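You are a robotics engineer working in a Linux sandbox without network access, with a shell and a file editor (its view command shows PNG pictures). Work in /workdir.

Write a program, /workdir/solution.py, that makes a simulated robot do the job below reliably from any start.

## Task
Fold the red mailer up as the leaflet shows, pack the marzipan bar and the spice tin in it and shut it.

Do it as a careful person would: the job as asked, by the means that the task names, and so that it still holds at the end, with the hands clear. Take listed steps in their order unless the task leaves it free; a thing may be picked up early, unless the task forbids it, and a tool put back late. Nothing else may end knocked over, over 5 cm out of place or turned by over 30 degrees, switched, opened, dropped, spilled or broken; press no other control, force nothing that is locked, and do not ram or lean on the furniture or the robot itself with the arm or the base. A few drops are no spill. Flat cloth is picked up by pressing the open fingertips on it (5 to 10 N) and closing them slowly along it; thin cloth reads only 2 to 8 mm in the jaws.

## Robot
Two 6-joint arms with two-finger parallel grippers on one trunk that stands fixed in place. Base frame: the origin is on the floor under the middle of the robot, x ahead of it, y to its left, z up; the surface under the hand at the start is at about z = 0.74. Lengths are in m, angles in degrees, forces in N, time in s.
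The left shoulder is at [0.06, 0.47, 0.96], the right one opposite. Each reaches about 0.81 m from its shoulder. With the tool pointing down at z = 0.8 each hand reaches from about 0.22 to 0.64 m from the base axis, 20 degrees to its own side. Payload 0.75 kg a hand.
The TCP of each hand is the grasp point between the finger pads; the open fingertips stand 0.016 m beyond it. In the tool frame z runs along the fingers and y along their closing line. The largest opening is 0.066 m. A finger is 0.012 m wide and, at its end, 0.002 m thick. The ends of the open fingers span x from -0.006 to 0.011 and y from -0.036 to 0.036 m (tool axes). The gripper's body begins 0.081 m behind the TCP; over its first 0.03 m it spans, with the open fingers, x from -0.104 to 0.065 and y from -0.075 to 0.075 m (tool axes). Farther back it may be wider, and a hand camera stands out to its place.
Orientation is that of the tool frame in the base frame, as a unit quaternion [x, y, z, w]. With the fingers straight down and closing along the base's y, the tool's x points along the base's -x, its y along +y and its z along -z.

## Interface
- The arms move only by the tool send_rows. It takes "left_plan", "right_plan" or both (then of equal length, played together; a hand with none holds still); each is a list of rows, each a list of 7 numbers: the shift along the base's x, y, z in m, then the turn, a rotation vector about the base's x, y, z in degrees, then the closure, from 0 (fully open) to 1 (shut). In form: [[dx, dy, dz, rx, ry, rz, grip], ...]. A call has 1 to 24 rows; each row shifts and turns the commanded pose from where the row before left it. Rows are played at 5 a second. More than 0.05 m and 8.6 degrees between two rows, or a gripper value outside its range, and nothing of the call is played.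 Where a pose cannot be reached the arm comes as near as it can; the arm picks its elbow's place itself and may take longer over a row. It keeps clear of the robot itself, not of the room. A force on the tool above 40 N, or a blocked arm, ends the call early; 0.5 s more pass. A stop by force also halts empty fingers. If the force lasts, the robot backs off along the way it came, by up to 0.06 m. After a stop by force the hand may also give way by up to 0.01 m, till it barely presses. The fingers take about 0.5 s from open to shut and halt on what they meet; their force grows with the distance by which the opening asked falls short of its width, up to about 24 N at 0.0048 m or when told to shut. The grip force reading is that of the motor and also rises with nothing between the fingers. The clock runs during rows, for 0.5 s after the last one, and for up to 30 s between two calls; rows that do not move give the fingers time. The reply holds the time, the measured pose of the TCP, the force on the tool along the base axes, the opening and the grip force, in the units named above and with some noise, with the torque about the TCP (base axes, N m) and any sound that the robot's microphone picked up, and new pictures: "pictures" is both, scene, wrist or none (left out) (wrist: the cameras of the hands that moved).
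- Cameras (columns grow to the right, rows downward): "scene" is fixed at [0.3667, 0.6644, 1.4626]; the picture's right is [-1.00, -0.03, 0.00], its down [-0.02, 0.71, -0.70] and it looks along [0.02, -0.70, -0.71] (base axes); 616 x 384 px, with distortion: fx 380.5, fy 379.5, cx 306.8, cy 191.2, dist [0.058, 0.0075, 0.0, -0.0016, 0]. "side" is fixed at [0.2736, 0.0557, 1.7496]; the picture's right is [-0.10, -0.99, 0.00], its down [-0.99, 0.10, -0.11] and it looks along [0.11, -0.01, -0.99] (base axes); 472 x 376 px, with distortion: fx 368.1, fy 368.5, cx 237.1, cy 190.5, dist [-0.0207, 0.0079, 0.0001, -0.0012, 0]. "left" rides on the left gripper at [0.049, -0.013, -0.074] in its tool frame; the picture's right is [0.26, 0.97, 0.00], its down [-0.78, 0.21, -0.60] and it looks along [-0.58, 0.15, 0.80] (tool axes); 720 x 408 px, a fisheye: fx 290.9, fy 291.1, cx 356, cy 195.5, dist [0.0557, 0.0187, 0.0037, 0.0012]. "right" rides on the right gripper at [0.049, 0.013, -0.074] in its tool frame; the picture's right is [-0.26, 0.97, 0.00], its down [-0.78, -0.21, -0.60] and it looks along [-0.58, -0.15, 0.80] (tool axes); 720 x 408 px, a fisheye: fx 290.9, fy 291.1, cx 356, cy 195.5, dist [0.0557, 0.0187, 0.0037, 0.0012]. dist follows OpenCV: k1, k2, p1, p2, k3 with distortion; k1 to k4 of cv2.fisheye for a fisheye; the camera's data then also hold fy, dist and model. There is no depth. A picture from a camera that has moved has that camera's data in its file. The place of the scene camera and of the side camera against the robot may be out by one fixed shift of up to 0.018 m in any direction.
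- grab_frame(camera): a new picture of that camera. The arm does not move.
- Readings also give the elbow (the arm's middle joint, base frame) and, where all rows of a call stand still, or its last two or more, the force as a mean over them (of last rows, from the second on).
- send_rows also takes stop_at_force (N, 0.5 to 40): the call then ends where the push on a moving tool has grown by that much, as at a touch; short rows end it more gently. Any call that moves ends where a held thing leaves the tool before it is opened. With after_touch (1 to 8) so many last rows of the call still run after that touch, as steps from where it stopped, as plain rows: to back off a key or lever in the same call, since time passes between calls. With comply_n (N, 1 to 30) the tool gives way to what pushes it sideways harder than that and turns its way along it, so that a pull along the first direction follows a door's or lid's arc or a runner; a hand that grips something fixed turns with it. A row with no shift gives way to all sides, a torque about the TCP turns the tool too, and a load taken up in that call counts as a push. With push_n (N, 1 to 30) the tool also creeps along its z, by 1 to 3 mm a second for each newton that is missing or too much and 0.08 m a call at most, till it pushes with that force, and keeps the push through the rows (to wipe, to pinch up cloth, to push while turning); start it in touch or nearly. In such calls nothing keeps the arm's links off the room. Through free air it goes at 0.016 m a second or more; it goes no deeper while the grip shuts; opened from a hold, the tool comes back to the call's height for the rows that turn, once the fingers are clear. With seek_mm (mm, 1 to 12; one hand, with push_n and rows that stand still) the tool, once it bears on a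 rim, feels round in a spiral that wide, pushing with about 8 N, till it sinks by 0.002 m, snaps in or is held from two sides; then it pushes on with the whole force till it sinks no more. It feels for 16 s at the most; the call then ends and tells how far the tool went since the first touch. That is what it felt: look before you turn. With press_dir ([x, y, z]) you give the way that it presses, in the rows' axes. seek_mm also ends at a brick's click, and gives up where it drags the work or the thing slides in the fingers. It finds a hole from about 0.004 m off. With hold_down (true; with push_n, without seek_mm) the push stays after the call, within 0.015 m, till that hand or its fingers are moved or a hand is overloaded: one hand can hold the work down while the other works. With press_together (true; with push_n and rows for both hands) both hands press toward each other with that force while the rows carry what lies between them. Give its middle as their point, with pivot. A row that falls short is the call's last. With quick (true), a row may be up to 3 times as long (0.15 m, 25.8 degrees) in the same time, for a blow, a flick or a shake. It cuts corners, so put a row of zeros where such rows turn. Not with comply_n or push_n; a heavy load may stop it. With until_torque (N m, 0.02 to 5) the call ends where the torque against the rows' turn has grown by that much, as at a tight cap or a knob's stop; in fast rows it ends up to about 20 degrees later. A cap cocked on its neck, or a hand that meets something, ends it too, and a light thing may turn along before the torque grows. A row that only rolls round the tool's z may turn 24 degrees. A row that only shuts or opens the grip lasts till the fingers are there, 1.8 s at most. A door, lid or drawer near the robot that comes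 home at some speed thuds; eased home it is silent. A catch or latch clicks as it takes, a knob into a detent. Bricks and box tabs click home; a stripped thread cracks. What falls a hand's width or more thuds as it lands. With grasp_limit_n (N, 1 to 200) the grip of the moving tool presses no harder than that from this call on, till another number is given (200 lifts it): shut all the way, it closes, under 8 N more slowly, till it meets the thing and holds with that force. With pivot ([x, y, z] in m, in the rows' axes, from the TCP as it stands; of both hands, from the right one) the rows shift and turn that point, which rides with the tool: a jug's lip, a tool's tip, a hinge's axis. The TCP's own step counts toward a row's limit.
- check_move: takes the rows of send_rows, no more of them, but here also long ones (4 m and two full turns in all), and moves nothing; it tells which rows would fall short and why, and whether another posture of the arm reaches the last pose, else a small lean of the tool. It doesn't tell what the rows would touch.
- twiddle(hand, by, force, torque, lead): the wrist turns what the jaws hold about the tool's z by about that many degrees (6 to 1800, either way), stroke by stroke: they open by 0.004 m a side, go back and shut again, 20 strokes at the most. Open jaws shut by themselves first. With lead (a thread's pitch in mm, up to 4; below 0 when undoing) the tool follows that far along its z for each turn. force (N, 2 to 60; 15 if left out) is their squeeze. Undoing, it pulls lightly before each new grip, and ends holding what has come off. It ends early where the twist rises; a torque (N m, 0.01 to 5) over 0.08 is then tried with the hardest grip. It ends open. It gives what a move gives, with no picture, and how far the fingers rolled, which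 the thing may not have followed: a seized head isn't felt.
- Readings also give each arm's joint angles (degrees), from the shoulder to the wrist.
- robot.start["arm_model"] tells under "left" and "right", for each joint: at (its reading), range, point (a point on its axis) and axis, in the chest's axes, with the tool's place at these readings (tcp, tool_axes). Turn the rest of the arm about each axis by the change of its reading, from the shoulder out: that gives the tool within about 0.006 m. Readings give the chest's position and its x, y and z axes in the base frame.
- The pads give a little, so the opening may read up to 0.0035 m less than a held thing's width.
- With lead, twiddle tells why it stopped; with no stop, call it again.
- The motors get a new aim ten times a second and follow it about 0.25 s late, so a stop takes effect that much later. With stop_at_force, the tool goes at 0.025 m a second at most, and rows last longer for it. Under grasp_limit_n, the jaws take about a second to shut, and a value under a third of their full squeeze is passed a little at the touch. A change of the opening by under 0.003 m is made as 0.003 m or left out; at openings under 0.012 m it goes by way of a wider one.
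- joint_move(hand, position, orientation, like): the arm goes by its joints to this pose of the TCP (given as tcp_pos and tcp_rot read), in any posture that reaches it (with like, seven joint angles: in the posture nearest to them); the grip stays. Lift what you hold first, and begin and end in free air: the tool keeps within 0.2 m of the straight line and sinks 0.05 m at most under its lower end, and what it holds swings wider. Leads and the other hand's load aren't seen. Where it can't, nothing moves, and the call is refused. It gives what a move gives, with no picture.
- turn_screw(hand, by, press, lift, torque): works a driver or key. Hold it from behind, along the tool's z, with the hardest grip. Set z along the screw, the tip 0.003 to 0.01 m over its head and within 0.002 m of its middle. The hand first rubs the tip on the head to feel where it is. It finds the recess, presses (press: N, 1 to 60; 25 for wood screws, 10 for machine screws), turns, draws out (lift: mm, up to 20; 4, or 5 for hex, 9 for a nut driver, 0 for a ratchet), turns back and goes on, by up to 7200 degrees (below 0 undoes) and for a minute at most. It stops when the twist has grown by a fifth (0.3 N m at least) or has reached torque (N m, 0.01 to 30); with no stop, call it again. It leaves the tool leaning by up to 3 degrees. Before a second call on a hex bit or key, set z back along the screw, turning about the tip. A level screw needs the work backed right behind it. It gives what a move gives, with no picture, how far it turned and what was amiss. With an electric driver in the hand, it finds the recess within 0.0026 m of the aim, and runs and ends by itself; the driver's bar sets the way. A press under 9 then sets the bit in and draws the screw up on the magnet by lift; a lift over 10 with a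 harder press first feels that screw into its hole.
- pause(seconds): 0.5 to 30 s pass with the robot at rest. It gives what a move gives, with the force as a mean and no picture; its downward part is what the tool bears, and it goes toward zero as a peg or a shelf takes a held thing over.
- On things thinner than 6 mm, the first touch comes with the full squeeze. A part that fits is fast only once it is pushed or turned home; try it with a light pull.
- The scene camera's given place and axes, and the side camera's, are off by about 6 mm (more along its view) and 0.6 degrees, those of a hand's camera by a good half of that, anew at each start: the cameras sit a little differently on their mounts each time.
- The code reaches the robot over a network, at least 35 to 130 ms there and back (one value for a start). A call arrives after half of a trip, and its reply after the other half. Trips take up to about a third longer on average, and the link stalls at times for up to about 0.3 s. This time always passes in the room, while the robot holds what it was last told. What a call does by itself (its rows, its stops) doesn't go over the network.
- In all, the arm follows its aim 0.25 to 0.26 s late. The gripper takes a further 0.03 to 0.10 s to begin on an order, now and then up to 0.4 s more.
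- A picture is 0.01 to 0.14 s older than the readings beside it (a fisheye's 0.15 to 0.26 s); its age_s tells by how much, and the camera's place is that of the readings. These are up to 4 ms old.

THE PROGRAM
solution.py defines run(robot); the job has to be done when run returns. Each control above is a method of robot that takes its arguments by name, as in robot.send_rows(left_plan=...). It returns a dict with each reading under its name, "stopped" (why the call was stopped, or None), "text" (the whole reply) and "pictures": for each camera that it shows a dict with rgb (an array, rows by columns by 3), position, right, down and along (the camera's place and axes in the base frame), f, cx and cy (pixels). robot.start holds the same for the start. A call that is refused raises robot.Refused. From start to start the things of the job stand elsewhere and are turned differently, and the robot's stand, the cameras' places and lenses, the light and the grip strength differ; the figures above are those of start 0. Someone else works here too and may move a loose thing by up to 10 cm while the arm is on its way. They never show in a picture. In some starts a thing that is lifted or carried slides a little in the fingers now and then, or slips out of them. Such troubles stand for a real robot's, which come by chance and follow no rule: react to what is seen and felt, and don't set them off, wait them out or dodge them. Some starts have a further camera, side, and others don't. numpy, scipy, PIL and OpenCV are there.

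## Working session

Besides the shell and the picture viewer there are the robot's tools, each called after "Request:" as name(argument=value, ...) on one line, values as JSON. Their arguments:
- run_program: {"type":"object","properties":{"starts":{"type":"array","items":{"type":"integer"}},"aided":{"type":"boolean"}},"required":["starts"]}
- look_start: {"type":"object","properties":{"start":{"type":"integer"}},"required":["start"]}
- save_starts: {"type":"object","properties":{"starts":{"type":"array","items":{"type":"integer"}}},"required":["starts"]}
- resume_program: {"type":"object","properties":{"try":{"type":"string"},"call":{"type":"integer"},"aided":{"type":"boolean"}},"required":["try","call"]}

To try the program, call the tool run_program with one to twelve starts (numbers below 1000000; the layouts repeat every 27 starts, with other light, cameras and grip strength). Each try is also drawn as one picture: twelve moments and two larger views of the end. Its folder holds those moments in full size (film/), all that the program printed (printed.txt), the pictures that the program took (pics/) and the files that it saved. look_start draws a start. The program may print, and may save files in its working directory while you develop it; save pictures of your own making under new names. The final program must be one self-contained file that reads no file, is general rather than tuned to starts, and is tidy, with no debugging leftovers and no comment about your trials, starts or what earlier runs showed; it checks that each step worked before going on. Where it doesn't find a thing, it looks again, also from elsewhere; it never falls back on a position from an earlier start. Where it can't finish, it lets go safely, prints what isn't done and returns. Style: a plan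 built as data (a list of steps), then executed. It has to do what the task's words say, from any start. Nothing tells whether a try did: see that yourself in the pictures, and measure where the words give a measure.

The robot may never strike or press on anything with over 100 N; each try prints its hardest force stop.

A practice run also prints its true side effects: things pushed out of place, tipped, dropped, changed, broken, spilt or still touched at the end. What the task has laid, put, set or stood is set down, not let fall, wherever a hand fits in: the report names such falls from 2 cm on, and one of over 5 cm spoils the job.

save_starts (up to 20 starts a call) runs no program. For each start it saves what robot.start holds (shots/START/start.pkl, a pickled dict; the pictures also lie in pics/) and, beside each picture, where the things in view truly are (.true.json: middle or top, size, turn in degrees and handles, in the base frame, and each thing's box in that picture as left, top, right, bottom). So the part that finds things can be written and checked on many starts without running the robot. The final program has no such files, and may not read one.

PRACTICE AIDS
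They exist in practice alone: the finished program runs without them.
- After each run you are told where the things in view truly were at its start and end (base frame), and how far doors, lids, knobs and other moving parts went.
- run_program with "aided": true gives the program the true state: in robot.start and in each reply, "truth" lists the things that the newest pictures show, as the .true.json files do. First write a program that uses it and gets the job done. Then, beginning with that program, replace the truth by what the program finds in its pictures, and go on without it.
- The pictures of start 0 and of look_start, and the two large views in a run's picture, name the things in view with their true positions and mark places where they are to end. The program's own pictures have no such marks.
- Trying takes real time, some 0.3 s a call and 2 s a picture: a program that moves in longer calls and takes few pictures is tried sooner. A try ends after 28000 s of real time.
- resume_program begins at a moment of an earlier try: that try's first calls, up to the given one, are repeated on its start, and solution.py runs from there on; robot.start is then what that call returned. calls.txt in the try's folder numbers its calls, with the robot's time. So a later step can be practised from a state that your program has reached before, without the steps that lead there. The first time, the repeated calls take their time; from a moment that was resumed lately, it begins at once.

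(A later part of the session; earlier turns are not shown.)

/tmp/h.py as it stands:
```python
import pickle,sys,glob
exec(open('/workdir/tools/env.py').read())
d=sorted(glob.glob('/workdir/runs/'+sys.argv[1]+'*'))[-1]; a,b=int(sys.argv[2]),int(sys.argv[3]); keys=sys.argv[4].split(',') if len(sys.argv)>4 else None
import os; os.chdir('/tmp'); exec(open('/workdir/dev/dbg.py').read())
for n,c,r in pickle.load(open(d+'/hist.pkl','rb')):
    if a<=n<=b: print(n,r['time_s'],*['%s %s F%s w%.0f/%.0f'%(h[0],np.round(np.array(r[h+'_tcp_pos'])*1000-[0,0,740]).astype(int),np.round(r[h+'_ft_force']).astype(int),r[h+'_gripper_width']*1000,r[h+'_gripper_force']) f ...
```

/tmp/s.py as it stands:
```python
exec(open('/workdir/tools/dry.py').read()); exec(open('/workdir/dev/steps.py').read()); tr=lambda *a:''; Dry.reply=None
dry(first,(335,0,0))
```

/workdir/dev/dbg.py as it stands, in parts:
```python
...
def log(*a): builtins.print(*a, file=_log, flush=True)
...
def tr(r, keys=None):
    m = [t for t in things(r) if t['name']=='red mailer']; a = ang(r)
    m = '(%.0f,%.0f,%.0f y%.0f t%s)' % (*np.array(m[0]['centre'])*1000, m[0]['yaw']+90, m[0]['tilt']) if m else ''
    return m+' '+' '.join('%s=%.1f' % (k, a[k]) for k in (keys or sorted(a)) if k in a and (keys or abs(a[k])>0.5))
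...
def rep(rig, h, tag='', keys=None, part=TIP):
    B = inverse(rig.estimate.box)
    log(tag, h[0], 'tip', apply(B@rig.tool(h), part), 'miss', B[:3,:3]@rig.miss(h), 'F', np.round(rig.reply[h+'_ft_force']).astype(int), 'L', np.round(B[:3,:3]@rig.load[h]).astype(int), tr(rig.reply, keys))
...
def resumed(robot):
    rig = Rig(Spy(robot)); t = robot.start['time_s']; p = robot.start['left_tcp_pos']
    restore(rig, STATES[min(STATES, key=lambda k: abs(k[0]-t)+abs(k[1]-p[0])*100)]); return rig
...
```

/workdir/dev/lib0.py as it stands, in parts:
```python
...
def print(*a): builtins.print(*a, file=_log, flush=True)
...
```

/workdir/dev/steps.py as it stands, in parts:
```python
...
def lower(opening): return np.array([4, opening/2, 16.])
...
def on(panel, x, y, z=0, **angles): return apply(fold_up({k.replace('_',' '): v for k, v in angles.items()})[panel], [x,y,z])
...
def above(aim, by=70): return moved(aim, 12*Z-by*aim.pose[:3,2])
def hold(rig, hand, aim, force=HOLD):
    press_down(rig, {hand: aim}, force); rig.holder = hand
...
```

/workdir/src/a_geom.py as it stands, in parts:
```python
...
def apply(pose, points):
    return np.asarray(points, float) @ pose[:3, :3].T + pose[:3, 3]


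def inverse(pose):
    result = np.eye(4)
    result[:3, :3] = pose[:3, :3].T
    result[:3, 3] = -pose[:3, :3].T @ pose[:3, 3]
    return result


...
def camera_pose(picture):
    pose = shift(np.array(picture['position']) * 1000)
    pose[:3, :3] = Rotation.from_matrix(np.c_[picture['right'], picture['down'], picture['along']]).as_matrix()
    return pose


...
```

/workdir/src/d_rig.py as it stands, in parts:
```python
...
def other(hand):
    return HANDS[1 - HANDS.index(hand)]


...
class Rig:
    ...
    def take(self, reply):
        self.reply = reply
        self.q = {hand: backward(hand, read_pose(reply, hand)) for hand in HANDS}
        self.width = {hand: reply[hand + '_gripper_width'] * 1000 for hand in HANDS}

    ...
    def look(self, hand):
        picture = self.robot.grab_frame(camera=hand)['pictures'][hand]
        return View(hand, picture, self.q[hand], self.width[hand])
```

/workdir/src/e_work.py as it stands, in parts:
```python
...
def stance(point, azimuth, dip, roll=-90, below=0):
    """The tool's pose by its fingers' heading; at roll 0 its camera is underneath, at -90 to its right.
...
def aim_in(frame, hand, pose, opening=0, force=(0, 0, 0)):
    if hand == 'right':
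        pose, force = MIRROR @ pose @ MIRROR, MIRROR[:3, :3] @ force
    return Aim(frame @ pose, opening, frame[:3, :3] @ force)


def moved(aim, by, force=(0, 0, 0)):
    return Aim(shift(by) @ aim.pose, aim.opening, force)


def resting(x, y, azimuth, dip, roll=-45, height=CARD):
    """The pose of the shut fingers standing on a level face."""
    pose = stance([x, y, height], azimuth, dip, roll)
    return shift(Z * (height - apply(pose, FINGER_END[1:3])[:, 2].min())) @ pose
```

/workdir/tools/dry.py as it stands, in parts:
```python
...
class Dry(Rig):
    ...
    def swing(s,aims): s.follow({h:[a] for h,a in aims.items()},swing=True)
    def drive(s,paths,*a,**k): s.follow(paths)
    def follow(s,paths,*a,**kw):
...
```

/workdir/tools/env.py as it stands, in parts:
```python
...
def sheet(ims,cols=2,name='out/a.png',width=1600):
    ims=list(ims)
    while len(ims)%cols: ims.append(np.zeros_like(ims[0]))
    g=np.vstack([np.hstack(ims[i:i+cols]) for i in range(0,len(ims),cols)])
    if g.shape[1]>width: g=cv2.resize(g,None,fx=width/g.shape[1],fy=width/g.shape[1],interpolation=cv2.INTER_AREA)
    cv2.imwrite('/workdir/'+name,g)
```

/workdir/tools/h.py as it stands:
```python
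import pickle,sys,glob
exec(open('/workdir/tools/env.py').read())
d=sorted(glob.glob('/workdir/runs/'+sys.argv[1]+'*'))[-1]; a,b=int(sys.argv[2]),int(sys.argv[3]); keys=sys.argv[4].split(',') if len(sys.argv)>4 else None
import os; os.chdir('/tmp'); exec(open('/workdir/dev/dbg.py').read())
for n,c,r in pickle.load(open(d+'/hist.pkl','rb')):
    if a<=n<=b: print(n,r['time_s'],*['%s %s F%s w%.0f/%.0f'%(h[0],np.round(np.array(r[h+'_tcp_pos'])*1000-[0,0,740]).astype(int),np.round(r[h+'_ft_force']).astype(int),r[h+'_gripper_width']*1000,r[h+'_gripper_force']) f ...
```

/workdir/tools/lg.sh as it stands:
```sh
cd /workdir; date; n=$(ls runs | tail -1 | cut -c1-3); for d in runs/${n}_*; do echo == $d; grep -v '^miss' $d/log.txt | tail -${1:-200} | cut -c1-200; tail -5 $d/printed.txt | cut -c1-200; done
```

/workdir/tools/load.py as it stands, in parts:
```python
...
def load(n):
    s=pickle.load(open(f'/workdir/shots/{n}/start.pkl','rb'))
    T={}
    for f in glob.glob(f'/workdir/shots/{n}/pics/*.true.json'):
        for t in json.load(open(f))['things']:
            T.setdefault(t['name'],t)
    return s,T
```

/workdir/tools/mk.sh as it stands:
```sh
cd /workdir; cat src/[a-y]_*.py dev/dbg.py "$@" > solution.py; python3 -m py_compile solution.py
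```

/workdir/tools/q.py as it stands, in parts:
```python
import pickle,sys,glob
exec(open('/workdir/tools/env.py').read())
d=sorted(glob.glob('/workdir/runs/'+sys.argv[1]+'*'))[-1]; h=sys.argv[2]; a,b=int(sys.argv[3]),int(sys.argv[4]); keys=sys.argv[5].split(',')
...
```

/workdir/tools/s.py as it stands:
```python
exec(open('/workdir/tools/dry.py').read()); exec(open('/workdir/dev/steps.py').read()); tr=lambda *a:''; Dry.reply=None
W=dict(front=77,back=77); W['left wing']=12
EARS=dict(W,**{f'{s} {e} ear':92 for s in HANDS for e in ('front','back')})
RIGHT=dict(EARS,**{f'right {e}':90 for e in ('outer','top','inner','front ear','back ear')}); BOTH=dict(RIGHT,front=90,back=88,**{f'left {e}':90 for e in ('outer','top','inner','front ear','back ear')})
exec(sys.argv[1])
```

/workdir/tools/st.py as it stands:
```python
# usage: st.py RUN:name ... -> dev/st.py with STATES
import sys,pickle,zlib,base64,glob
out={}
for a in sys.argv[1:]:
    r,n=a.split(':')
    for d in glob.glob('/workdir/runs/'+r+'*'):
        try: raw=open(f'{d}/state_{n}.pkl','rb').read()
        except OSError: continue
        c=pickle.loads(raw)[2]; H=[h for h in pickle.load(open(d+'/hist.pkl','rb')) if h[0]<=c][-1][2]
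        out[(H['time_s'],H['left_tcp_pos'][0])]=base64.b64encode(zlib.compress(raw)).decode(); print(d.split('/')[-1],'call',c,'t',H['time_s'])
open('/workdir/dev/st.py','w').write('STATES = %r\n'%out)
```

Request:
resume_program(try="033_start5", call=260, aided=true)

```text
start 5: the program crashed; ended at 455 s after 28 calls; force stops 0; side effects: gift mailer is still touched; gift mailer right side is still touched; gift mailer right inner is still touched; picture: runs/034_start5/film.png
truly, at the start (base frame, m): red mailer middle [0.318, -0.026, 0.741], turned -97.0 degrees; marzipan bar middle [0.429, 0.366, 0.749], turned -18.0 degrees; red mailer inside top [0.322, -0.026, 0.743], turned -97.0 degrees; spice tin middle [0.493, -0.297, 0.749], turned 163.0 degrees; red mailer left wall top middle [0.337, 0.138, 0.741], turned to 0.0 degrees (shut 90.0, open 0.0); red mailer left outer wall middle [0.333, 0.103, 0.741], turned to -0.0 degrees (shut 90.0, open 0.0); red mailer left inner wall middle [0.341, 0.172, 0.741], turned to 0.0 degrees (shut 90.0, open 0.0); red mailer left front ear middle [0.246, 0.104, 0.741], turned to -0.0 degrees (shut 90.0, open 0.0); red mailer left back ear middle [0.418, 0.083, 0.741], turned to 0.0 degrees (shut 90.0, open 0.0); red mailer front wall middle [0.231, -0.015, 0.741], turned to 0.0 degrees (shut 90.0, open 0.0); red mailer back wall middle [0.405, -0.036, 0.741], turned to -0.0 degrees (shut 90.0, open 0.0); red mailer left lid wing middle [0.504, 0.063, 0.741], turned to 0.0 degrees (shut 90.0, open 0.0); red mailer right outer wall middle [0.302, -0.155, 0.741], turned to -0.0 degrees (shut 90.0, open 0.0); red mailer right wall top middle [0.298, -0.189, 0.741], turned to 0.0 degrees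 (shut 90.0, open 0.0); red mailer right inner wall middle [0.294, -0.223, 0.741], turned to 0.0 degrees (shut 90.0, open 0.0); red mailer right back ear middle [0.389, -0.155, 0.741], turned to 0.0 degrees (shut 90.0, open 0.0)
truly, at the end (base frame, m): red mailer middle [0.427, 0.001, 0.741], turned -89.0 degrees; marzipan bar middle [0.429, 0.366, 0.749], turned -18.0 degrees; red mailer inside top [0.431, 0.001, 0.743], turned -89.0 degrees; spice tin middle [0.476, -0.22, 0.749], turned 166.0 degrees; red mailer right wall top middle [0.428, -0.098, 0.807], turned to 47.7 degrees (shut 90.0, open 0.0); red mailer right inner wall middle [0.428, -0.068, 0.795], turned to 72.0 degrees (shut 90.0, open 0.0); red mailer right outer wall middle [0.428, -0.099, 0.773], turned to 87.4 degrees (shut 90.0, open 0.0); red mailer right front ear middle [0.382, -0.095, 0.779], turned to 88.8 degrees (shut 90.0, open 0.0); red mailer right back ear middle [0.476, -0.094, 0.78], turned to 88.6 degrees (shut 90.0, open 0.0); red mailer front wall middle [0.357, 0.0, 0.77], turned to 64.7 degrees (shut 90.0, open 0.0); red mailer left front ear middle [0.378, 0.096, 0.779], turned to 87.2 degrees (shut 90.0, open 0.0); red mailer left back ear middle [0.473, 0.096, 0.78], turned to 90.0 degrees (shut 90.0, open 0.0); red mailer back wall middle [0.497, 0.002, 0.77], turned to 63.4 degrees (shut 90.0, open 0.0); red mailer left outer wall middle [0.425, 0.131, 0.742], turned to 0.3 degrees (shut 90.0, open 0.0); red mailer right lid wing middle [0.538, -0.108, 0.847], turned to 0.2 degrees (shut 90.0, open 0.0); red mailer left wall top middle [0.424, 0.166, 0.742], turned to 0.2 degrees (shut 90.0, open 0.0)
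truly, parts that move: red mailer left wall top turns from 90 (shut) to 0 (open) degrees: 0 at the start, 0 to 0.3 on the way, 0.2 at the end; red mailer left outer wall turns from 90 (shut) to 0 (open) degrees: -0 at the start, -0 to 0.3 on the way, 0.3 at the end; red mailer left inner wall turns from 90 (shut) to 0 (open) degrees: 0 at the start, 0 to 0 on the way, -0 at the end; red mailer left front ear turns from 90 (shut) to 0 (open) degrees: -0 at the start, -0 to 89 on the way, 87.2 at the end; red mailer left back ear turns from 90 (shut) to 0 (open) degrees: 0 at the start, 0 to 90.2 on the way, 90 at the end; red mailer front wall turns from 90 (shut) to 0 (open) degrees: 0 at the start, 0 to 64.7 on the way, 64.7 at the end; red mailer back wall turns from 90 (shut) to 0 (open) degrees: -0 at the start, -0 to 63.4 on the way, 63.4 at the end; red mailer left lid wing turns from 90 (shut) to 0 (open) degrees: 0 at the start, 0 to 14.3 on the way, 14.2 at the end
Traceback (most recent call last):
  File "solution.py", line 934, in run
    side(rig, 'right'); watch_pose(rig); watch(rig, 'right'); keep(rig, 'right')
    ~~~~^^^^^^^^^^^^^^
  File "solution.py", line 929, in side
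    rig.follow({h: [above(last, 50)]}, pace=10); rep(rig,h,'away',keys)
    ~~~~~~~~~~^^^^^^^^^^^^^^^^^^^^^^^^^^^^^^^^^
  File "solution.py", line 583, in follow
    self.send(self.stations(paths, pace), **options)
    ~~~~~~~~~^^^^^^^^^^^^^^^^^^^^^^^^^^^^^^^^^^^^^^^
  File "solution.py", line 560, in send
    raise Trouble(f"a move was stopped ({self.reply['stopped']})")
<run_path>.Trouble: a move was stopped (stopped in row 6 (right hand): the held thing left the tool; the commanded pose is now the measured one)
```

```bash
cd /workdir && bash tools/lg.sh
```

```text
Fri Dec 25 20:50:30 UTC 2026
== runs/034_start5
(3, 134) r tip [1.6 -146.6 26.0] miss [6.6 -4.9 4.3] F [-5 -10 23] L [-1 4 -7] (431,5,741 y3 t0) F=64.4 B=63.0 Ro=19.7 Rt=108.0 Ri=9.5 Rfe=90.7 Rbe=88.6
(8, 130) r tip [0.5 -142.3 27.9] miss [5.5 -2.8 1.6] F [8 -5 18] L [-3 4 -7] (431,5,741 y3 t0) F=64.4 B=63.0 Ro=19.4 Rt=109.1 Ri=9.8 Rfe=90.7 Rbe=88.6
(20, 120) r tip [-19.9 -128.4 29.2] miss [-14.9 7.6 -8.5] F [8 0 -4] L [1 3 -3] (431,5,741 y3 t0) F=64.4 B=63.0 Ro=16.3 Rt=118.9 Ri=11.7 Rfe=90.7 Rbe=88.6
(38, 108) r tip [-15.7 -120.8 41.2] miss [-10.7 4.8 -10.7] F [-1 -2 -8] L [1 0 3] (431,5,741 y3 t0) F=64.4 B=63.0 Ro=30.8 Rt=111.6 Ri=10.7 Rfe=98.7 Rbe=99.0
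(60, 88) r tip [-5.1 -107.3 66.9] miss [-0.1 1.0 0.2] F [0 0 -9] L [0 -2 6] (431,5,741 y3 t0) F=64.4 B=63.0 Ro=57.8 Rt=80.3 Ri=7.2 Rfe=91.8 Rbe=88.9
(80, 72) r tip [-2.7 -89.1 73.2] miss [2.3 -1.4 0.4] F [0 -1 -8] L [-1 -2 6] (431,5,741 y3 t0) F=64.4 B=63.0 Ro=74.8 Rt=68.1 Ri=6.3 Rfe=91.8 Rbe=88.9
(89, 68) r tip [-3.5 -78.0 73.4] miss [1.5 -0.6 1.7] F [0 -2 -7] L [-1 -2 5] (431,5,741 y3 t0) F=64.4 B=63.0 Ro=84.5 Rt=66.2 Ri=6.1 Rfe=91.8 Rbe=88.9
(90, 95) r tip [-3.5 -71.5 59.9] miss [1.5 1.6 2.5] F [-7 -8 6] L [-3 -3 3] (431,5,741 y3 t0) F=64.6 B=63.1 Ro=89.3 Rt=60.7 Ri=34.6 Rfe=99.7 Rbe=97.6
(90, 120) r tip [-7.2 -74.2 38.6] miss [-2.2 1.6 -0.4] F [-5 -6 6] L [-2 -3 3] (431,5,741 y3 t0) F=64.3 B=63.1 Ro=88.8 Rt=40.4 Ri=88.4 Rfe=90.3 Rbe=90.3
(90, 145) r tip [-7.1 -75.8 35.8] miss [-2.1 6.6 10.4] F [-10 -11 20] L [1 -2 -5] (431,5,741 y3 t0) F=64.4 B=63.1 Ro=89.0 Rt=33.5 Ri=104.1 Rfe=89.1 Rbe=89.1
(90, 165) r tip [-6.9 -76.1 35.4] miss [-1.9 12.9 15.2] F [-1 4 32] L [2 -1 -8] (431,5,741 y3 t0) F=64.5 B=63.2 Ro=89.1 Rt=31.2 Ri=107.1 Rfe=89.0 Rbe=89.0
KEPT rollright call 285 t 450.2
pinch w37.0 r tip [-7.1 -76.2 36.3] miss [-2.1 18.5 16.9] F [7 13 9] L [0 0 0] (431,5,741 y3 t0) F=64.6 B=63.3 Ro=89.1 Rt=29.2 Ri=108.4 Rfe=89.1 Rbe=89.1
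KEPT pinchright call 286 t 452.1
open r tip [-7.0 -76.1 36.0] miss [-2.0 18.6 16.6] F [-1 3 23] L [0 0 0] (431,5,741 y3 t0) F=64.6 B=63.4 Ro=89.2 Rt=28.8 Ri=108.8 Rfe=89.1 Rbe=89.1
   TEXT stopped in row 6 (right hand): the held thing left the tool; the commanded pose is now the measured one
    self.send(self.stations(paths, pace), **options)
    ~~~~~~~~~^^^^^^^^^^^^^^^^^^^^^^^^^^^^^^^^^^^^^^^
  File "solution.py", line 560, in send
    raise Trouble(f"a move was stopped ({self.reply['stopped']})")
<run_path>.Trouble: a move was stopped (stopped in row 6 (right hand): the held thing left the tool; the commanded pose is now the measured one)
```

```bash
cd /workdir; head -18 runs/030_start5/log.txt | cut -c1-190; grep -h -A12 '^124' runs/021_start5/log.txt | cut -c1-190
```

```text
tipped r tip [-98.0 21.2 23.7] miss [-0.1 0.8 -0.2] F [0 0 -6] L [0 0 0] (467,3,755 y14 t14) F=-0.0 B=66.6 Lfe=0.0 Rfe=0.1
in r tip [-80.1 20.5 22.1] miss [-0.2 0.2 -0.8] F [-6 -10 4] L [0 0 0] (467,3,755 y14 t14) F=-0.0 B=66.5 Lfe=0.0 Rfe=0.1
rested r tip [-79.1 21.2 22.4] miss [0.8 0.8 -0.5] F [-3 -6 4] L [0 0 0] (467,4,747 y14 t6) F=-0.0 B=66.0 Lfe=0.0 Rfe=0.1
held r tip [-79.2 20.6 20.8] miss [0.7 0.3 -2.1] F [-2 -3 1] L [0 0 0] (467,3,741 y14 t0) F=12.4 B=66.0 Lfe=0.0 Rfe=0.1
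20 r tip [-113.2 16.7 11.3] miss [-5.0 -1.2 -7.9] F [4 13 -12] L [0 0 4] (469,3,741 y15 t0) F=12.4 B=66.0 Lfe=0.0 Rfe=0.1
45 r tip [-96.4 22.3 39.8] miss [-1.9 4.5 2.3] F [-4 -1 -10] L [3 -1 4] (469,4,741 y15 t0) F=43.2 B=66.0 Lfe=0.0 Rfe=0.1
70 r tip [-77.1 22.3 52.8] miss [-1.3 4.3 2.7] F [-9 -12 3] L [4 -2 1] (469,4,741 y15 t0) F=65.5 B=66.0 Lfe=0.0 Rfe=0.1
95 r tip [-53.7 19.2 54.4] miss [-0.1 1.3 0.7] F [-9 -7 4] L [2 -3 0] (469,4,741 y15 t0) F=89.7 B=66.0 Lfe=0.0 Rfe=0.1
120 r tip [-28.3 9.6 44.5] miss [3.8 -8.5 -3.1] F [-11 -15 4] L [2 0 1] (469,4,741 y15 t0) F=119.9 B=66.0 Lfe=0.0 Rfe=0.1
140 r tip [-16.4 15.7 37.9] miss [1.4 -2.2 1.7] F [-10 -16 6] L [2 1 0] (469,4,741 y15 t0) F=135.2 B=66.0 Lfe=-1.1 Rfe=-1.0
147 r tip [-12.1 15.9 34.0] miss [1.8 -1.9 2.7] F [-13 -20 10] L [3 2 -2] (469,4,741 y15 t0) F=141.3 B=66.0 Lfe=-11.5 Rfe=-11.5
top r tip [-11.0 16.0 32.7] miss [2.8 -1.8 1.6] F [-8 -13 9] L [2 2 -2] (470,4,741 y15 t0) F=142.9 B=66.0 Lfe=-17.2 Rfe=-17.2
rest r tip [-98.7 24.0 96.8] miss [1.6 1.2 -1.1] F [6 13 -6] L [0 0 0] (470,4,741 y15 t0) F=77.9 B=66.0 Lfe=-3.6 Rfe=-3.6
WATCH walls [53, 65] [468.8 1.4 740.0 -0.0 0.0 14.9] {'front': 79, 'back': 66, 'left front ear': -4, 'left back ear': -5, 'left wing': 14, 'right front ear': -3, 'right back ear': -5} (470,4
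KEPT walls call 146 t 244.4
drag l tip [-18.5 143.3 5.3] miss [2.8 2.5 1.1] F [6 1 -2] L [1 -7 0] (424,2,741 y4 t0) 
drag r tip [-88.7 -116.4 5.3] miss [0.5 -2.0 1.0] F [8 0 1] L [1 5 0] (424,2,741 y4 t0) 
WATCH C [57, 32] [421.2 1.4 740.0 -0.0 0.0 2.8] {'front': 79, 'back': 65, 'left front ear': -4, 'left back ear': -5, 'left wing': 14, 'right front ear': -3, 'right back ear': -5} (424,3,742 
124 l tip [21.0 79.2 50.4] miss [-3.2 -0.5 -0.5] F [13 -4 -6] L [-1 -1 -3] (465,2,741 y14 t0) B=127.7 lid=-0.0 Lw=14.5 Lbe=0.0 F=0.3
off l tip [96.4 78.3 56.0] miss [-1.2 -1.0 0.6] F [-9 4 6] L [0 0 1] (465,2,741 y14 t0) B=58.4 lid=0.2 Lw=14.5 Lbe=0.0 F=0.3
70 l tip [80.2 80.7 61.4] miss [0.7 1.0 0.9] F [11 -4 -9] L [-1 1 1] (465,2,742 y14 t0) B=69.6 lid=0.2 Lw=14.5 Lbe=0.0 F=0.2
90 l tip [59.4 80.2 64.1] miss [1.6 0.5 1.4] F [4 -1 -7] L [-2 1 0] (465,2,742 y14 t1) B=88.5 lid=0.3 Lw=14.5 Lbe=0.0 F=0.6
105 l tip [43.6 80.3 60.9] miss [1.6 0.6 1.0] F [-1 1 -5] L [-2 0 -1] (465,2,742 y14 t0) B=104.4 lid=0.3 Lw=14.5 Lbe=0.0 F=0.2
124 l tip [23.5 79.6 51.4] miss [-0.7 0.0 0.4] F [12 -4 -5] L [-1 -1 -2] (465,2,741 y14 t0) B=125.7 lid=0.3 Lw=14.5 Lbe=0.0 F=-0.0
136 l tip [16.8 79.4 45.7] miss [2.2 -0.4 2.3] F [4 0 -4] L [-1 -1 -3] (465,3,741 y14 t0) B=134.8 lid=0.3 Lw=14.5 Lbe=-0.3 F=-0.0
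151 l tip [13.5 79.3 43.1] miss [8.0 -0.8 11.5] F [10 -3 4] L [-1 -5 -11] (465,3,741 y14 t0) B=139.3 lid=0.8 Lw=14.5 Lbe=-4.2 F=-0.0
top l tip [11.3 79.2 39.6] miss [6.4 -0.7 8.1] F [-6 9 23] L [-1 -6 -15] (465,3,741 y14 t0) B=142.8 lid=1.4 Lw=14.5 Lbe=-10.1 F=-0.0
rest l tip [89.4 168.9 83.7] miss [1.1 -1.0 -1.1] F [9 -3 -9] L [0 0 0] (465,3,741 y14 t0) B=78.8 lid=-0.0 Lw=14.4 Lbe=-4.6 F=-0.0
WATCH back [86, 104] [465.3 0.0 740.0 -0.0 0.0 13.9] {'back': 80, 'left back ear': -5, 'left wing': 14, 'right back ear': -5} (465,3,742 y14 t0) Lbe=-4.6 Lw=14.4 Rbe=-4.6 Rt=0.6
KEPT back call 114 t 186.2
down [0.9 66.3 -0.7]
push [2.4 61.2 -0.4] (466,3,741 y14 t0) F=-0.0 B=78.3 Lfe=0.0 Rfe=0.1
arc [14.3 25.3 40.7] r -12.7 a 58.5 (467,3,741 y15 t0) F=4.1 B=78.0 Lfe=1.2 Rfe=0.1
off r tip [-122.9 24.5 4.2] miss [0.3 -0.5 0.6] F [-3 -8 5] L [0 0 0] (467,3,741 y15 t0) F=4.1 B=78.0 Lfe=1.2 Rfe=0.1
under r tip [-116.0 27.6 2.5] miss [-3.7 2.7 -0.2] F [-6 -11 4] L [2 0 0] (467,3,741 y15 t0) F=5.0 B=78.0 Lfe=1.2 Rfe=0.1
20 r tip [-112.5 26.9 14.0] miss [-4.5 2.0 -5.0] F [-3 0 -10] L [2 -1 2] (467,2,742 y15 t1) F=15.4 B=78.0 Lfe=1.2 Rfe=0.1
```

View /workdir/runs/034_start5/film.png

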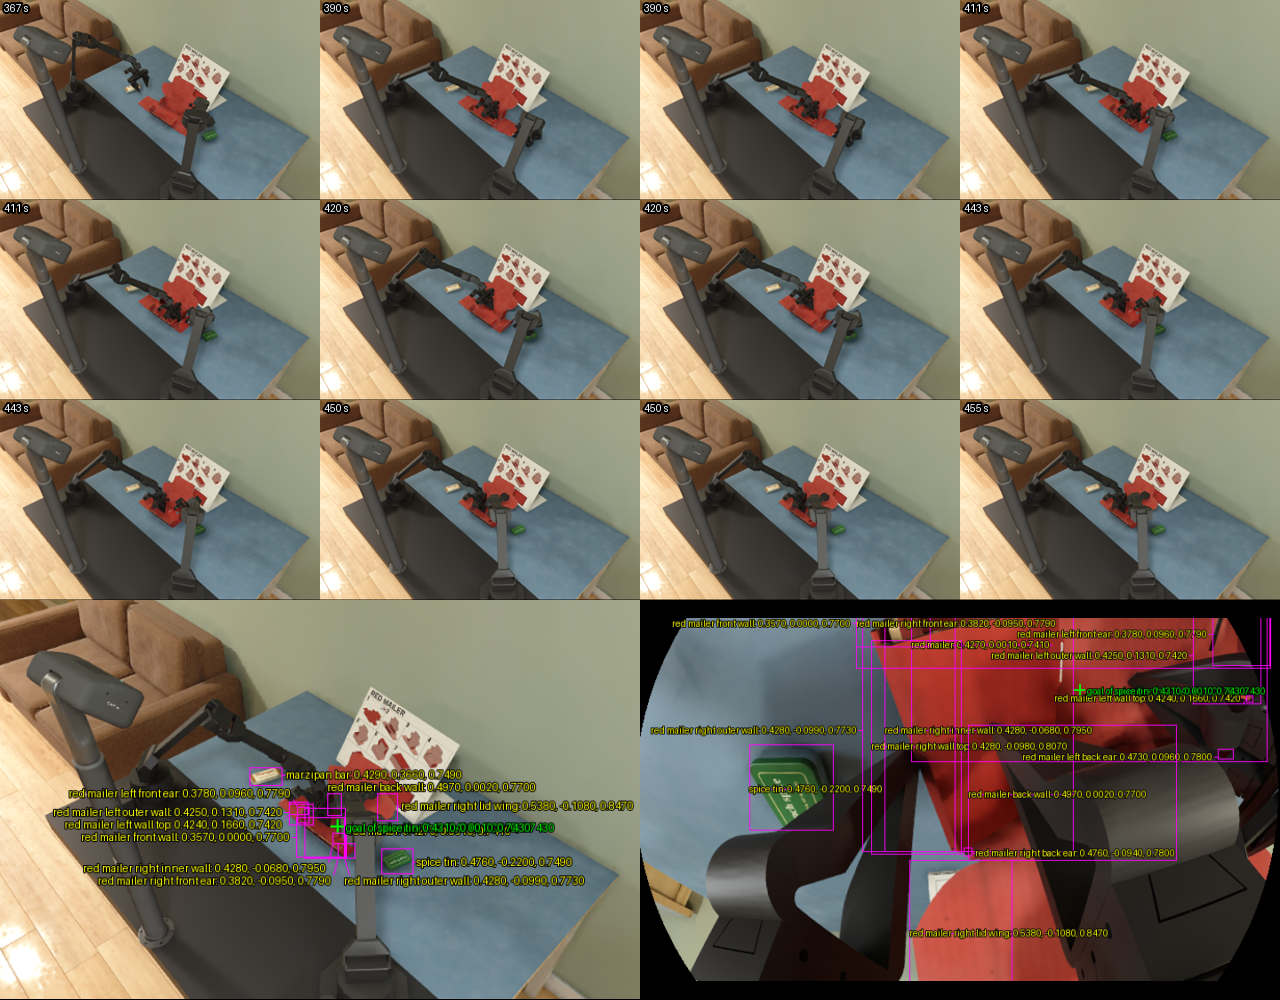

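```bash
cd /workdir && cat > dev/x4.py <<'P'
def run(robot, h='right', y=-18, az=-5, roll=90, SP=(28,77,-85,42.5,120)):
    rig = resumed(robot)
    E = rig.estimate; B = E.box; L = lambda *a: aim_in(B, h, *a); R = lambda *a: aim_in(B, other(h), *a)
    keys = ['F','B','Lfe','Rfe','Lo','Ro']; part = lower(44)
    spot = R(resting(*SP))
    at = lambda b, r, dip, f=0, w=44: L(stance(on('front', -56.5-r, y, front=b), az, dip, roll, below=w/2), w, [f*0.45,0,-f*0.9])
    rig.swing({other(h): above(spot, 90), h: moved(at(50,52,52), [-20,0,40])}); hold(rig, other(h), spot, 14)
    for force in (12, 20, 28):
        rig.drive({h: [at(*k) for k in ((64,52,52),(95,52,52),(120,52,54),(140,54,56))]}, 8, pace=9); rep(rig,h,'140',keys,part)
        for f in (force/2, force, force):
            rig.drive({h: [at(141+f/3,55,58,f)]*3}, 6); rep(rig,h,'f%d' % f,keys,part)
        rig.follow({h: [at(*k) for k in ((140,52,56),(120,52,54),(95,52,52),(64,52,52))]}, pace=12); rep(rig,h,'rest',keys,part)
P
python3 tools/st.py 030:walls; bash tools/mk.sh dev/st.py dev/steps.py dev/x4.py
```

```text
030_start5 call 146 t 244.4
```

Request:
resume_program(try="030_start5", call=146, aided=true)

```text
start 5: the program ran to its end; ended at 291 s after 29 calls; force stops 0; side effects: gift mailer is still touched; gift mailer front is still touched; picture: runs/035_start5/film.png
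truly, at the start (base frame, m): red mailer middle [0.318, -0.026, 0.741], turned -97.0 degrees; marzipan bar middle [0.429, 0.366, 0.749], turned -18.0 degrees; red mailer inside top [0.322, -0.026, 0.743], turned -97.0 degrees; spice tin middle [0.493, -0.297, 0.749], turned 163.0 degrees; red mailer left wall top middle [0.337, 0.138, 0.741], turned to 0.0 degrees (shut 90.0, open 0.0); red mailer left outer wall middle [0.333, 0.103, 0.741], turned to -0.0 degrees (shut 90.0, open 0.0); red mailer left inner wall middle [0.341, 0.172, 0.741], turned to 0.0 degrees (shut 90.0, open 0.0); red mailer left front ear middle [0.246, 0.104, 0.741], turned to -0.0 degrees (shut 90.0, open 0.0); red mailer left back ear middle [0.418, 0.083, 0.741], turned to 0.0 degrees (shut 90.0, open 0.0); red mailer front wall middle [0.231, -0.015, 0.741], turned to 0.0 degrees (shut 90.0, open 0.0); red mailer back wall middle [0.405, -0.036, 0.741], turned to -0.0 degrees (shut 90.0, open 0.0); red mailer left lid wing middle [0.504, 0.063, 0.741], turned to 0.0 degrees (shut 90.0, open 0.0); red mailer right outer wall middle [0.302, -0.155, 0.741], turned to -0.0 degrees (shut 90.0, open 0.0); red mailer right wall top middle [0.298, -0.189, 0.741], turned to 0.0 degrees (shut 90.0, open 0.0); red mailer right inner wall middle [0.294, -0.223, 0.741], turned to 0.0 degrees (shut 90.0, open 0.0); red mailer right back ear middle [0.389, -0.155, 0.741], turned to 0.0 degrees (shut 90.0, open 0.0)
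truly, at the end (base frame, m): red mailer middle [0.47, 0.003, 0.741], turned -75.0 degrees; marzipan bar middle [0.429, 0.366, 0.749], turned -18.0 degrees; red mailer inside top [0.474, 0.004, 0.743], turned -75.0 degrees; spice tin middle [0.493, -0.297, 0.749], turned 163.0 degrees; red mailer left outer wall middle [0.436, 0.128, 0.742], turned to 0.8 degrees (shut 90.0, open 0.0); red mailer left back ear middle [0.507, 0.137, 0.768], turned to -4.5 degrees (shut 90.0, open 0.0); red mailer left front ear middle [0.403, 0.099, 0.773], turned to -50.4 degrees (shut 90.0, open 0.0); red mailer front wall middle [0.442, -0.005, 0.756], turned to 151.7 degrees (shut 90.0, open 0.0); red mailer left wall top middle [0.427, 0.162, 0.742], turned to 0.2 degrees (shut 90.0, open 0.0); red mailer back wall middle [0.537, 0.021, 0.77], turned to 66.1 degrees (shut 90.0, open 0.0); red mailer left inner wall middle [0.418, 0.195, 0.743], turned to -0.1 degrees (shut 90.0, open 0.0); red mailer left lid wing middle [0.537, 0.135, 0.852], turned to 14.3 degrees (shut 90.0, open 0.0); red mailer right front ear middle [0.462, -0.114, 0.773], turned to -51.0 degrees (shut 90.0, open 0.0); red mailer lid middle [0.571, 0.03, 0.849], turned to -0.1 degrees (shut 90.0, open 0.0); red mailer right outer wall middle [0.505, -0.123, 0.742], turned to 0.1 degrees (shut 90.0, open 0.0); red mailer right back ear middle [0.57, -0.094, 0.768], turned to -4.5 degrees (shut 90.0, open 0.0)
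truly, parts that move: red mailer left wall top turns from 90 (shut) to 0 (open) degrees: 0 at the start, 0 to 0.4 on the way, 0.2 at the end; red mailer left outer wall turns from 90 (shut) to 0 (open) degrees: -0 at the start, -0 to 0.8 on the way, 0.8 at the end; red mailer left inner wall turns from 90 (shut) to 0 (open) degrees: 0 at the start, -0.1 to 0 on the way, -0.1 at the end; red mailer left front ear turns from 90 (shut) to 0 (open) degrees: -0 at the start, -59.6 to -0 on the way, -50.4 at the end; red mailer left back ear turns from 90 (shut) to 0 (open) degrees: 0 at the start, -4.6 to 0 on the way, -4.5 at the end; red mailer front wall turns from 90 (shut) to 0 (open) degrees: 0 at the start, 0 to 156.4 on the way, 151.7 at the end; red mailer back wall turns from 90 (shut) to 0 (open) degrees: -0 at the start, -0 to 78.5 on the way, 66.1 at the end; red mailer left lid wing turns from 90 (shut) to 0 (open) degrees: 0 at the start, 0 to 14.4 on the way, 14.3 at the end
```

```bash
cd /workdir && bash tools/lg.sh
```

```text
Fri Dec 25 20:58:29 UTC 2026
== runs/035_start5
140 r tip [-18.9 21.3 37.6] miss [-2.7 3.4 0.1] F [-12 -14 4] L [1 -2 1] (470,4,741 y15 t0) F=135.9 B=66.1 Lfe=-3.7 Rfe=-3.7 Lo=0.2 Ro=-0.0
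f6 r tip [-16.2 21.2 34.3] miss [-2.5 3.4 -1.7] F [-10 -8 8] L [1 -2 2] (470,4,741 y15 t0) F=140.6 B=66.1 Lfe=-12.1 Rfe=-12.1 Lo=0.2 Ro=-0.0
f12 r tip [-14.8 21.1 32.0] miss [-2.3 3.0 -2.5] F [-10 -3 12] L [1 -3 2] (470,4,741 y15 t0) F=143.4 B=66.1 Lfe=-18.3 Rfe=-18.3 Lo=0.2 Ro=-0.0
f12 r tip [-14.4 20.9 31.6] miss [-1.9 2.8 -2.9] F [-7 0 12] L [2 -3 2] (470,3,741 y15 t0) F=144.1 B=66.1 Lfe=-20.5 Rfe=-20.5 Lo=0.2 Ro=0.0
rest r tip [-81.3 17.9 45.5] miss [-0.4 0.1 -2.5] F [8 14 -6] L [0 0 0] (470,3,741 y15 t0) F=83.1 B=66.1 Lfe=-6.3 Rfe=-6.3 Lo=0.2 Ro=-0.0
140 r tip [-20.2 21.3 36.2] miss [-3.9 3.4 -1.4] F [-11 -14 4] L [1 -2 2] (470,3,741 y15 t0) F=135.8 B=66.1 Lfe=-6.3 Rfe=-6.3 Lo=0.2 Ro=-0.0
f10 r tip [-15.7 21.2 31.2] miss [-2.8 3.3 -3.8] F [-11 -9 11] L [2 -2 2] (470,3,741 y15 t0) F=143.4 B=66.1 Lfe=-18.7 Rfe=-18.7 Lo=0.2 Ro=-0.0
f20 r tip [-13.6 20.9 27.1] miss [-2.6 3.0 -5.3] F [-12 -2 18] L [3 -2 3] (470,3,741 y15 t0) F=148.4 B=66.1 Lfe=-31.5 Rfe=-31.5 Lo=0.2 Ro=0.0
f20 r tip [-12.0 20.6 25.0] miss [-1.0 2.6 -7.4] F [-6 4 13] L [4 -2 3] (470,3,741 y15 t0) F=152.1 B=66.1 Lfe=-47.3 Rfe=-47.3 Lo=0.2 Ro=0.0
rest r tip [-81.1 18.4 45.6] miss [-0.3 0.5 -2.3] F [7 14 -6] L [0 0 0] (470,3,741 y15 t0) F=87.5 B=66.1 Lfe=-21.2 Rfe=-21.2 Lo=0.2 Ro=0.0
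140 r tip [-19.6 20.4 36.6] miss [-3.3 2.5 -1.0] F [-11 -14 4] L [0 -2 2] (470,3,741 y15 t0) F=136.2 B=66.1 Lfe=-21.2 Rfe=-21.2 Lo=0.2 Ro=-0.0
f14 r tip [-12.4 17.7 27.1] miss [-0.3 -0.3 -6.9] F [-2 6 9] L [3 1 4] (470,3,741 y15 t0) F=149.5 B=66.1 Lfe=-39.7 Rfe=-39.7 Lo=0.2 Ro=-0.0
f28 r tip [-10.2 17.1 21.7] miss [-0.5 -0.9 -8.6] F [-9 0 19] L [4 2 4] (470,3,741 y15 t0) F=156.2 B=66.1 Lfe=-59.1 Rfe=-61.5 Lo=0.8 Ro=0.1
f28 r tip [-9.9 17.1 21.5] miss [-0.1 -0.9 -8.8] F [-16 -10 21] L [4 3 3] (470,3,741 y15 t0) F=156.4 B=66.1 Lfe=-59.6 Rfe=-62.8 Lo=0.8 Ro=0.1
rest r tip [-81.3 18.6 46.5] miss [-0.4 0.7 -1.5] F [8 12 -7] L [0 0 0] (470,3,741 y15 t0) F=151.7 B=66.1 Lfe=-50.4 Rfe=-51.0 Lo=0.8 Ro=0.1
```

```bash
cd /workdir && cat > dev/x4.py <<'P'
def run(robot, h='right', y=-18, az=-5, roll=90, SP=(28,77,-85,42.5,120)):
    rig = resumed(robot)
    E = rig.estimate; B = E.box; L = lambda *a: aim_in(B, h, *a); R = lambda *a: aim_in(B, other(h), *a)
    keys = ['F','Lfe']; part = lower(44)
    spot = R(resting(*SP))
    at = lambda b, r, dip, f=0, w=44: L(stance(on('front', -56.5-r, y, front=b), az, dip, roll, below=w/2), w, [f*0.45,0,-f*0.9])
    rig.swing({other(h): above(spot, 90), h: moved(at(50,52,52), [-20,0,40])}); hold(rig, other(h), spot, 14)
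    for force, wait in ((6,0),(6,0),(6,10),(12,0),(12,0),(12,10)):
        rig.drive({h: [at(*k) for k in ((64,52,52),(95,52,52),(120,52,54),(140,54,56))]}, 8, pace=12, rows=5)
        rig.drive({h: [at(141+force/3,55,58,force)]*3}, 6); a = tr(rig.reply, keys)[-22:]
        if wait: rig.take(rig.robot.pause(seconds=wait))
        b = tr(rig.reply, keys)[-22:]
        rig.follow({h: [at(*k) for k in ((140,52,56),(120,52,54),(95,52,52),(64,52,52))]}, pace=12); c = tr(rig.reply, keys)[-22:]
        rig.take(rig.robot.pause(seconds=2)); log(force, wait, a, '|', b, '|', c, '|', tr(rig.reply, keys)[-22:])
P
bash tools/mk.sh dev/st.py dev/steps.py dev/x4.py
```

```text
(no output)
```

Request:
resume_program(try="030_start5", call=146, aided=true)

```text
start 5: the program ran to its end; ended at 336 s after 39 calls; force stops 0; side effects: gift mailer is still touched; picture: runs/036_start5/film.png
truly, at the start (base frame, m): red mailer middle [0.318, -0.026, 0.741], turned -97.0 degrees; marzipan bar middle [0.429, 0.366, 0.749], turned -18.0 degrees; red mailer inside top [0.322, -0.026, 0.743], turned -97.0 degrees; spice tin middle [0.493, -0.297, 0.749], turned 163.0 degrees; red mailer left wall top middle [0.337, 0.138, 0.741], turned to 0.0 degrees (shut 90.0, open 0.0); red mailer left outer wall middle [0.333, 0.103, 0.741], turned to -0.0 degrees (shut 90.0, open 0.0); red mailer left inner wall middle [0.341, 0.172, 0.741], turned to 0.0 degrees (shut 90.0, open 0.0); red mailer left front ear middle [0.246, 0.104, 0.741], turned to -0.0 degrees (shut 90.0, open 0.0); red mailer left back ear middle [0.418, 0.083, 0.741], turned to 0.0 degrees (shut 90.0, open 0.0); red mailer front wall middle [0.231, -0.015, 0.741], turned to 0.0 degrees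 (shut 90.0, open 0.0); red mailer back wall middle [0.405, -0.036, 0.741], turned to -0.0 degrees (shut 90.0, open 0.0); red mailer left lid wing middle [0.504, 0.063, 0.741], turned to 0.0 degrees (shut 90.0, open 0.0); red mailer right outer wall middle [0.302, -0.155, 0.741], turned to -0.0 degrees (shut 90.0, open 0.0); red mailer right wall top middle [0.298, -0.189, 0.741], turned to 0.0 degrees (shut 90.0, open 0.0); red mailer right inner wall middle [0.294, -0.223, 0.741], turned to 0.0 degrees (shut 90.0, open 0.0); red mailer right back ear middle [0.389, -0.155, 0.741], turned to 0.0 degrees (shut 90.0, open 0.0)
truly, at the end (base frame, m): red mailer middle [0.471, 0.003, 0.741], turned -75.0 degrees; marzipan bar middle [0.429, 0.366, 0.749], turned -18.0 degrees; red mailer inside top [0.475, 0.004, 0.743], turned -75.0 degrees; spice tin middle [0.493, -0.297, 0.749], turned 163.0 degrees; red mailer left outer wall middle [0.436, 0.128, 0.742], turned to 0.1 degrees (shut 90.0, open 0.0); red mailer front wall middle [0.415, -0.013, 0.773], turned to 86.7 degrees (shut 90.0, open 0.0); red mailer left back ear middle [0.507, 0.137, 0.768], turned to -4.5 degrees (shut 90.0, open 0.0); red mailer left wall top middle [0.427, 0.162, 0.742], turned to 0.3 degrees (shut 90.0, open 0.0); red mailer left front ear middle [0.378, 0.101, 0.771], turned to -11.0 degrees (shut 90.0, open 0.0); red mailer back wall middle [0.538, 0.021, 0.77], turned to 66.1 degrees (shut 90.0, open 0.0); red mailer left inner wall middle [0.418, 0.195, 0.742], turned to -0.0 degrees (shut 90.0, open 0.0); red mailer left lid wing middle [0.538, 0.135, 0.852], turned to 14.3 degrees (shut 90.0, open 0.0); red mailer right front ear middle [0.442, -0.129, 0.771], turned to -11.0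 degrees (shut 90.0, open 0.0); red mailer lid middle [0.571, 0.03, 0.849], turned to -0.1 degrees (shut 90.0, open 0.0); red mailer right outer wall middle [0.505, -0.123, 0.742], turned to -0.0 degrees (shut 90.0, open 0.0); red mailer right back ear middle [0.571, -0.094, 0.768], turned to -4.5 degrees (shut 90.0, open 0.0)
truly, parts that move: red mailer left wall top turns from 90 (shut) to 0 (open) degrees: 0 at the start, 0 to 0.4 on the way, 0.3 at the end; red mailer left outer wall turns from 90 (shut) to 0 (open) degrees: -0 at the start, -0 to 0.2 on the way, 0.1 at the end; red mailer left inner wall turns from 90 (shut) to 0 (open) degrees: 0 at the start, 0 to 0 on the way, -0 at the end; red mailer left front ear turns from 90 (shut) to 0 (open) degrees: -0 at the start, -24.9 to -0 on the way, -11 at the end; red mailer left back ear turns from 90 (shut) to 0 (open) degrees: 0 at the start, -4.6 to 0 on the way, -4.5 at the end; red mailer front wall turns from 90 (shut) to 0 (open) degrees: 0 at the start, 0 to 145.4 on the way, 86.7 at the end; red mailer back wall turns from 90 (shut) to 0 (open) degrees: -0 at the start, -0 to 66.1 on the way, 66.1 at the end; red mailer left lid wing turns from 90 (shut) to 0 (open) degrees: 0 at the start, 0 to 14.4 on the way, 14.3 at the end
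```

```bash
cd /workdir && bash tools/lg.sh
```

```text
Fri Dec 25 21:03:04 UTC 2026
== runs/036_start5
6 0  t0) F=140.5 Lfe=-11.9 |  t0) F=140.5 Lfe=-11.9 | 15 t0) F=79.5 Lfe=-3.6 | 15 t0) F=79.4 Lfe=-3.6
6 0  t0) F=140.2 Lfe=-11.3 |  t0) F=140.2 Lfe=-11.3 | 15 t0) F=80.4 Lfe=-3.7 | 15 t0) F=80.4 Lfe=-3.7
6 10  t0) F=141.2 Lfe=-13.3 |  t0) F=142.2 Lfe=-16.2 | 15 t0) F=84.3 Lfe=-4.5 | 15 t0) F=84.2 Lfe=-4.5
12 0  t0) F=144.3 Lfe=-20.9 |  t0) F=144.3 Lfe=-20.9 | 15 t0) F=85.0 Lfe=-6.4 | 15 t0) F=85.0 Lfe=-6.4
12 0  t0) F=144.6 Lfe=-21.9 |  t0) F=144.6 Lfe=-21.9 | 15 t0) F=85.4 Lfe=-7.5 | 15 t0) F=85.4 Lfe=-7.5
12 10  t0) F=144.1 Lfe=-21.1 |  t0) F=145.4 Lfe=-24.9 | 5 t0) F=86.7 Lfe=-11.0 | 5 t0) F=86.7 Lfe=-11.0
```

```bash
cd /workdir; python3 tools/h.py 021_start5 103 110 B,lid,Lbe,Rbe,Lw,Lo,Ro | cut -c1-220; python3 tools/s.py "
r=dry(back2,(465,2,14),{'back':50,'left wing':14},show=(30,31,32),az=120,el=25,cols=3)
print(r.tags)
"
```

```text
103 165.9 l [443 118 47] F[-6 9 23] w66/0 r [341 -15 11] F[-1 -8 22] w0/24 (465,3,741 y14 t0) B=142.8 lid=1.4 Lbe=-10.1 Lw=14.5 Lo=0.0
104 167.1 l [441 116 43] F[1 2 10] w66/0 r [341 -15 11] F[-3 -10 22] w0/23 (465,3,741 y14 t0) B=144.7 lid=-1.0 Lbe=-18.1 Lw=14.5 Lo=0.0
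105 168.3 l [440 115 47] F[2 0 7] w66/0 r [341 -15 11] F[-4 -5 21] w0/24 (465,3,741 y14 t0) B=140.8 lid=-0.3 Lbe=-12.8 Lw=14.5 Lo=0.0
106 169.6 l [457 116 62] F[-9 4 5] w66/0 r [341 -15 11] F[-2 -6 19] w0/24 (465,3,741 y14 t0) B=116.1 lid=-0.1 Lbe=-4.6 Lw=14.5 Lo=0.0 Ro=0.0
107 170.8 l [468 115 72] F[2 -1 3] w66/0 r [341 -15 11] F[-2 -4 20] w0/24 (465,3,742 y14 t0) B=101.1 lid=-0.0 Lbe=-4.6 Lw=14.5 Lo=0.0 Ro=0.0
108 171.8 l [475 114 80] F[10 -4 -10] w66/0 r [341 -15 11] F[-1 -4 22] w0/24 (465,3,742 y14 t0) B=93.0 lid=-0.0 Lbe=-4.6 Lw=14.4 Lo=0.0 Ro=0.0
109 175.4 l [488 204 109] F[9 -3 -9] w66/0 r [341 -15 11] F[0 -4 19] w0/24 (465,3,741 y14 t0) B=78.8 lid=-0.0 Lbe=-4.6 Lw=14.4 Lo=0.0 Ro=0.0
110 177.2 l [487 204 109] F[10 -2 -8] w66/0 r [340 -16 51] F[4 8 -9] w0/23 (465,3,742 y14 t0) B=78.5 lid=-0.0 Lbe=-4.6 Lw=14.4 Lo=0.0 Ro=0.0
l:fing/lid 0..0 11/54 19/54-29
l:fing/Lwi -0..-0 11/54 19/54-29
r:rail/platform 7..7 22-44
r:rail/tuck -1..-1 35/151-36/151
{1: '1', 2: '2', 3: '3', 4: '4', 5: '5', 6: '6', 7: '7', 8: '8', 9: '9', 10: '10', 11: '11/54', 12: '12/70', 13: '13/90', 14: '14/105', 15: '15/124', 16: '16/105', 17: '17/90', 18: '18/70', 19: '19/54', 20: '20', 21: '21', 22: '22', 23: '23', 24: '24', 25: '25', 26: '26', 27: '27', 28: '28', 29: '29', 30: '30/70', 31: '31/90', 32: '32/105', 33: '33/124', 34: '34/136', 35: '35/151', 36: '36/151', 37: '37/136', 38: '38/124', 39: '39/105', 40: '40/90', 41: '41/78', 42: '42', 43: '43', 44: '44'}
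```

```bash
cd /workdir && python3 - <<'P'
exec(open('tools/env.py').read())
print(open('tools/load.py').read())
ims=[]; have=[]
for s in range(27):
    st=pickle.load(open(f'shots/{s}/start.pkl','rb'))
    if 'side' in st['pictures']:
        have.append(s); p=st['pictures']['side']; im=p['rgb'][...,::-1].copy()
        C=camera_pose(p)
        def pr(P):
            c=apply(inverse(C),np.array(P,float)); return tuple(np.round(c[:2]/c[2]*p['f']+[p['cx'],p['cy']]).astype(int).tolist())
        for y in (470,-470): cv2.circle(im,pr([380,y,740]),6,(0,255,255),2)
        im=cv2.resize(im,(400,300)); cv2.putText(im,str(s),(5,20),0,0.7,(0,255,255),2); ims.append(im)
print(have); sheet(ims[:12],4)
P
```

```text
import pickle, json, glob, numpy as np
def load(n):
    s=pickle.load(open(f'/workdir/shots/{n}/start.pkl','rb'))
    T={}
    for f in glob.glob(f'/workdir/shots/{n}/pics/*.true.json'):
        for t in json.load(open(f))['things']:
            T.setdefault(t['name'],t)
    return s,T

[0, 1, 2, 3, 4, 5, 6, 7, 8, 9, 10, 11, 12, 13, 14, 15, 16, 17, 18, 19, 20, 21, 22, 23, 24, 25, 26]
```

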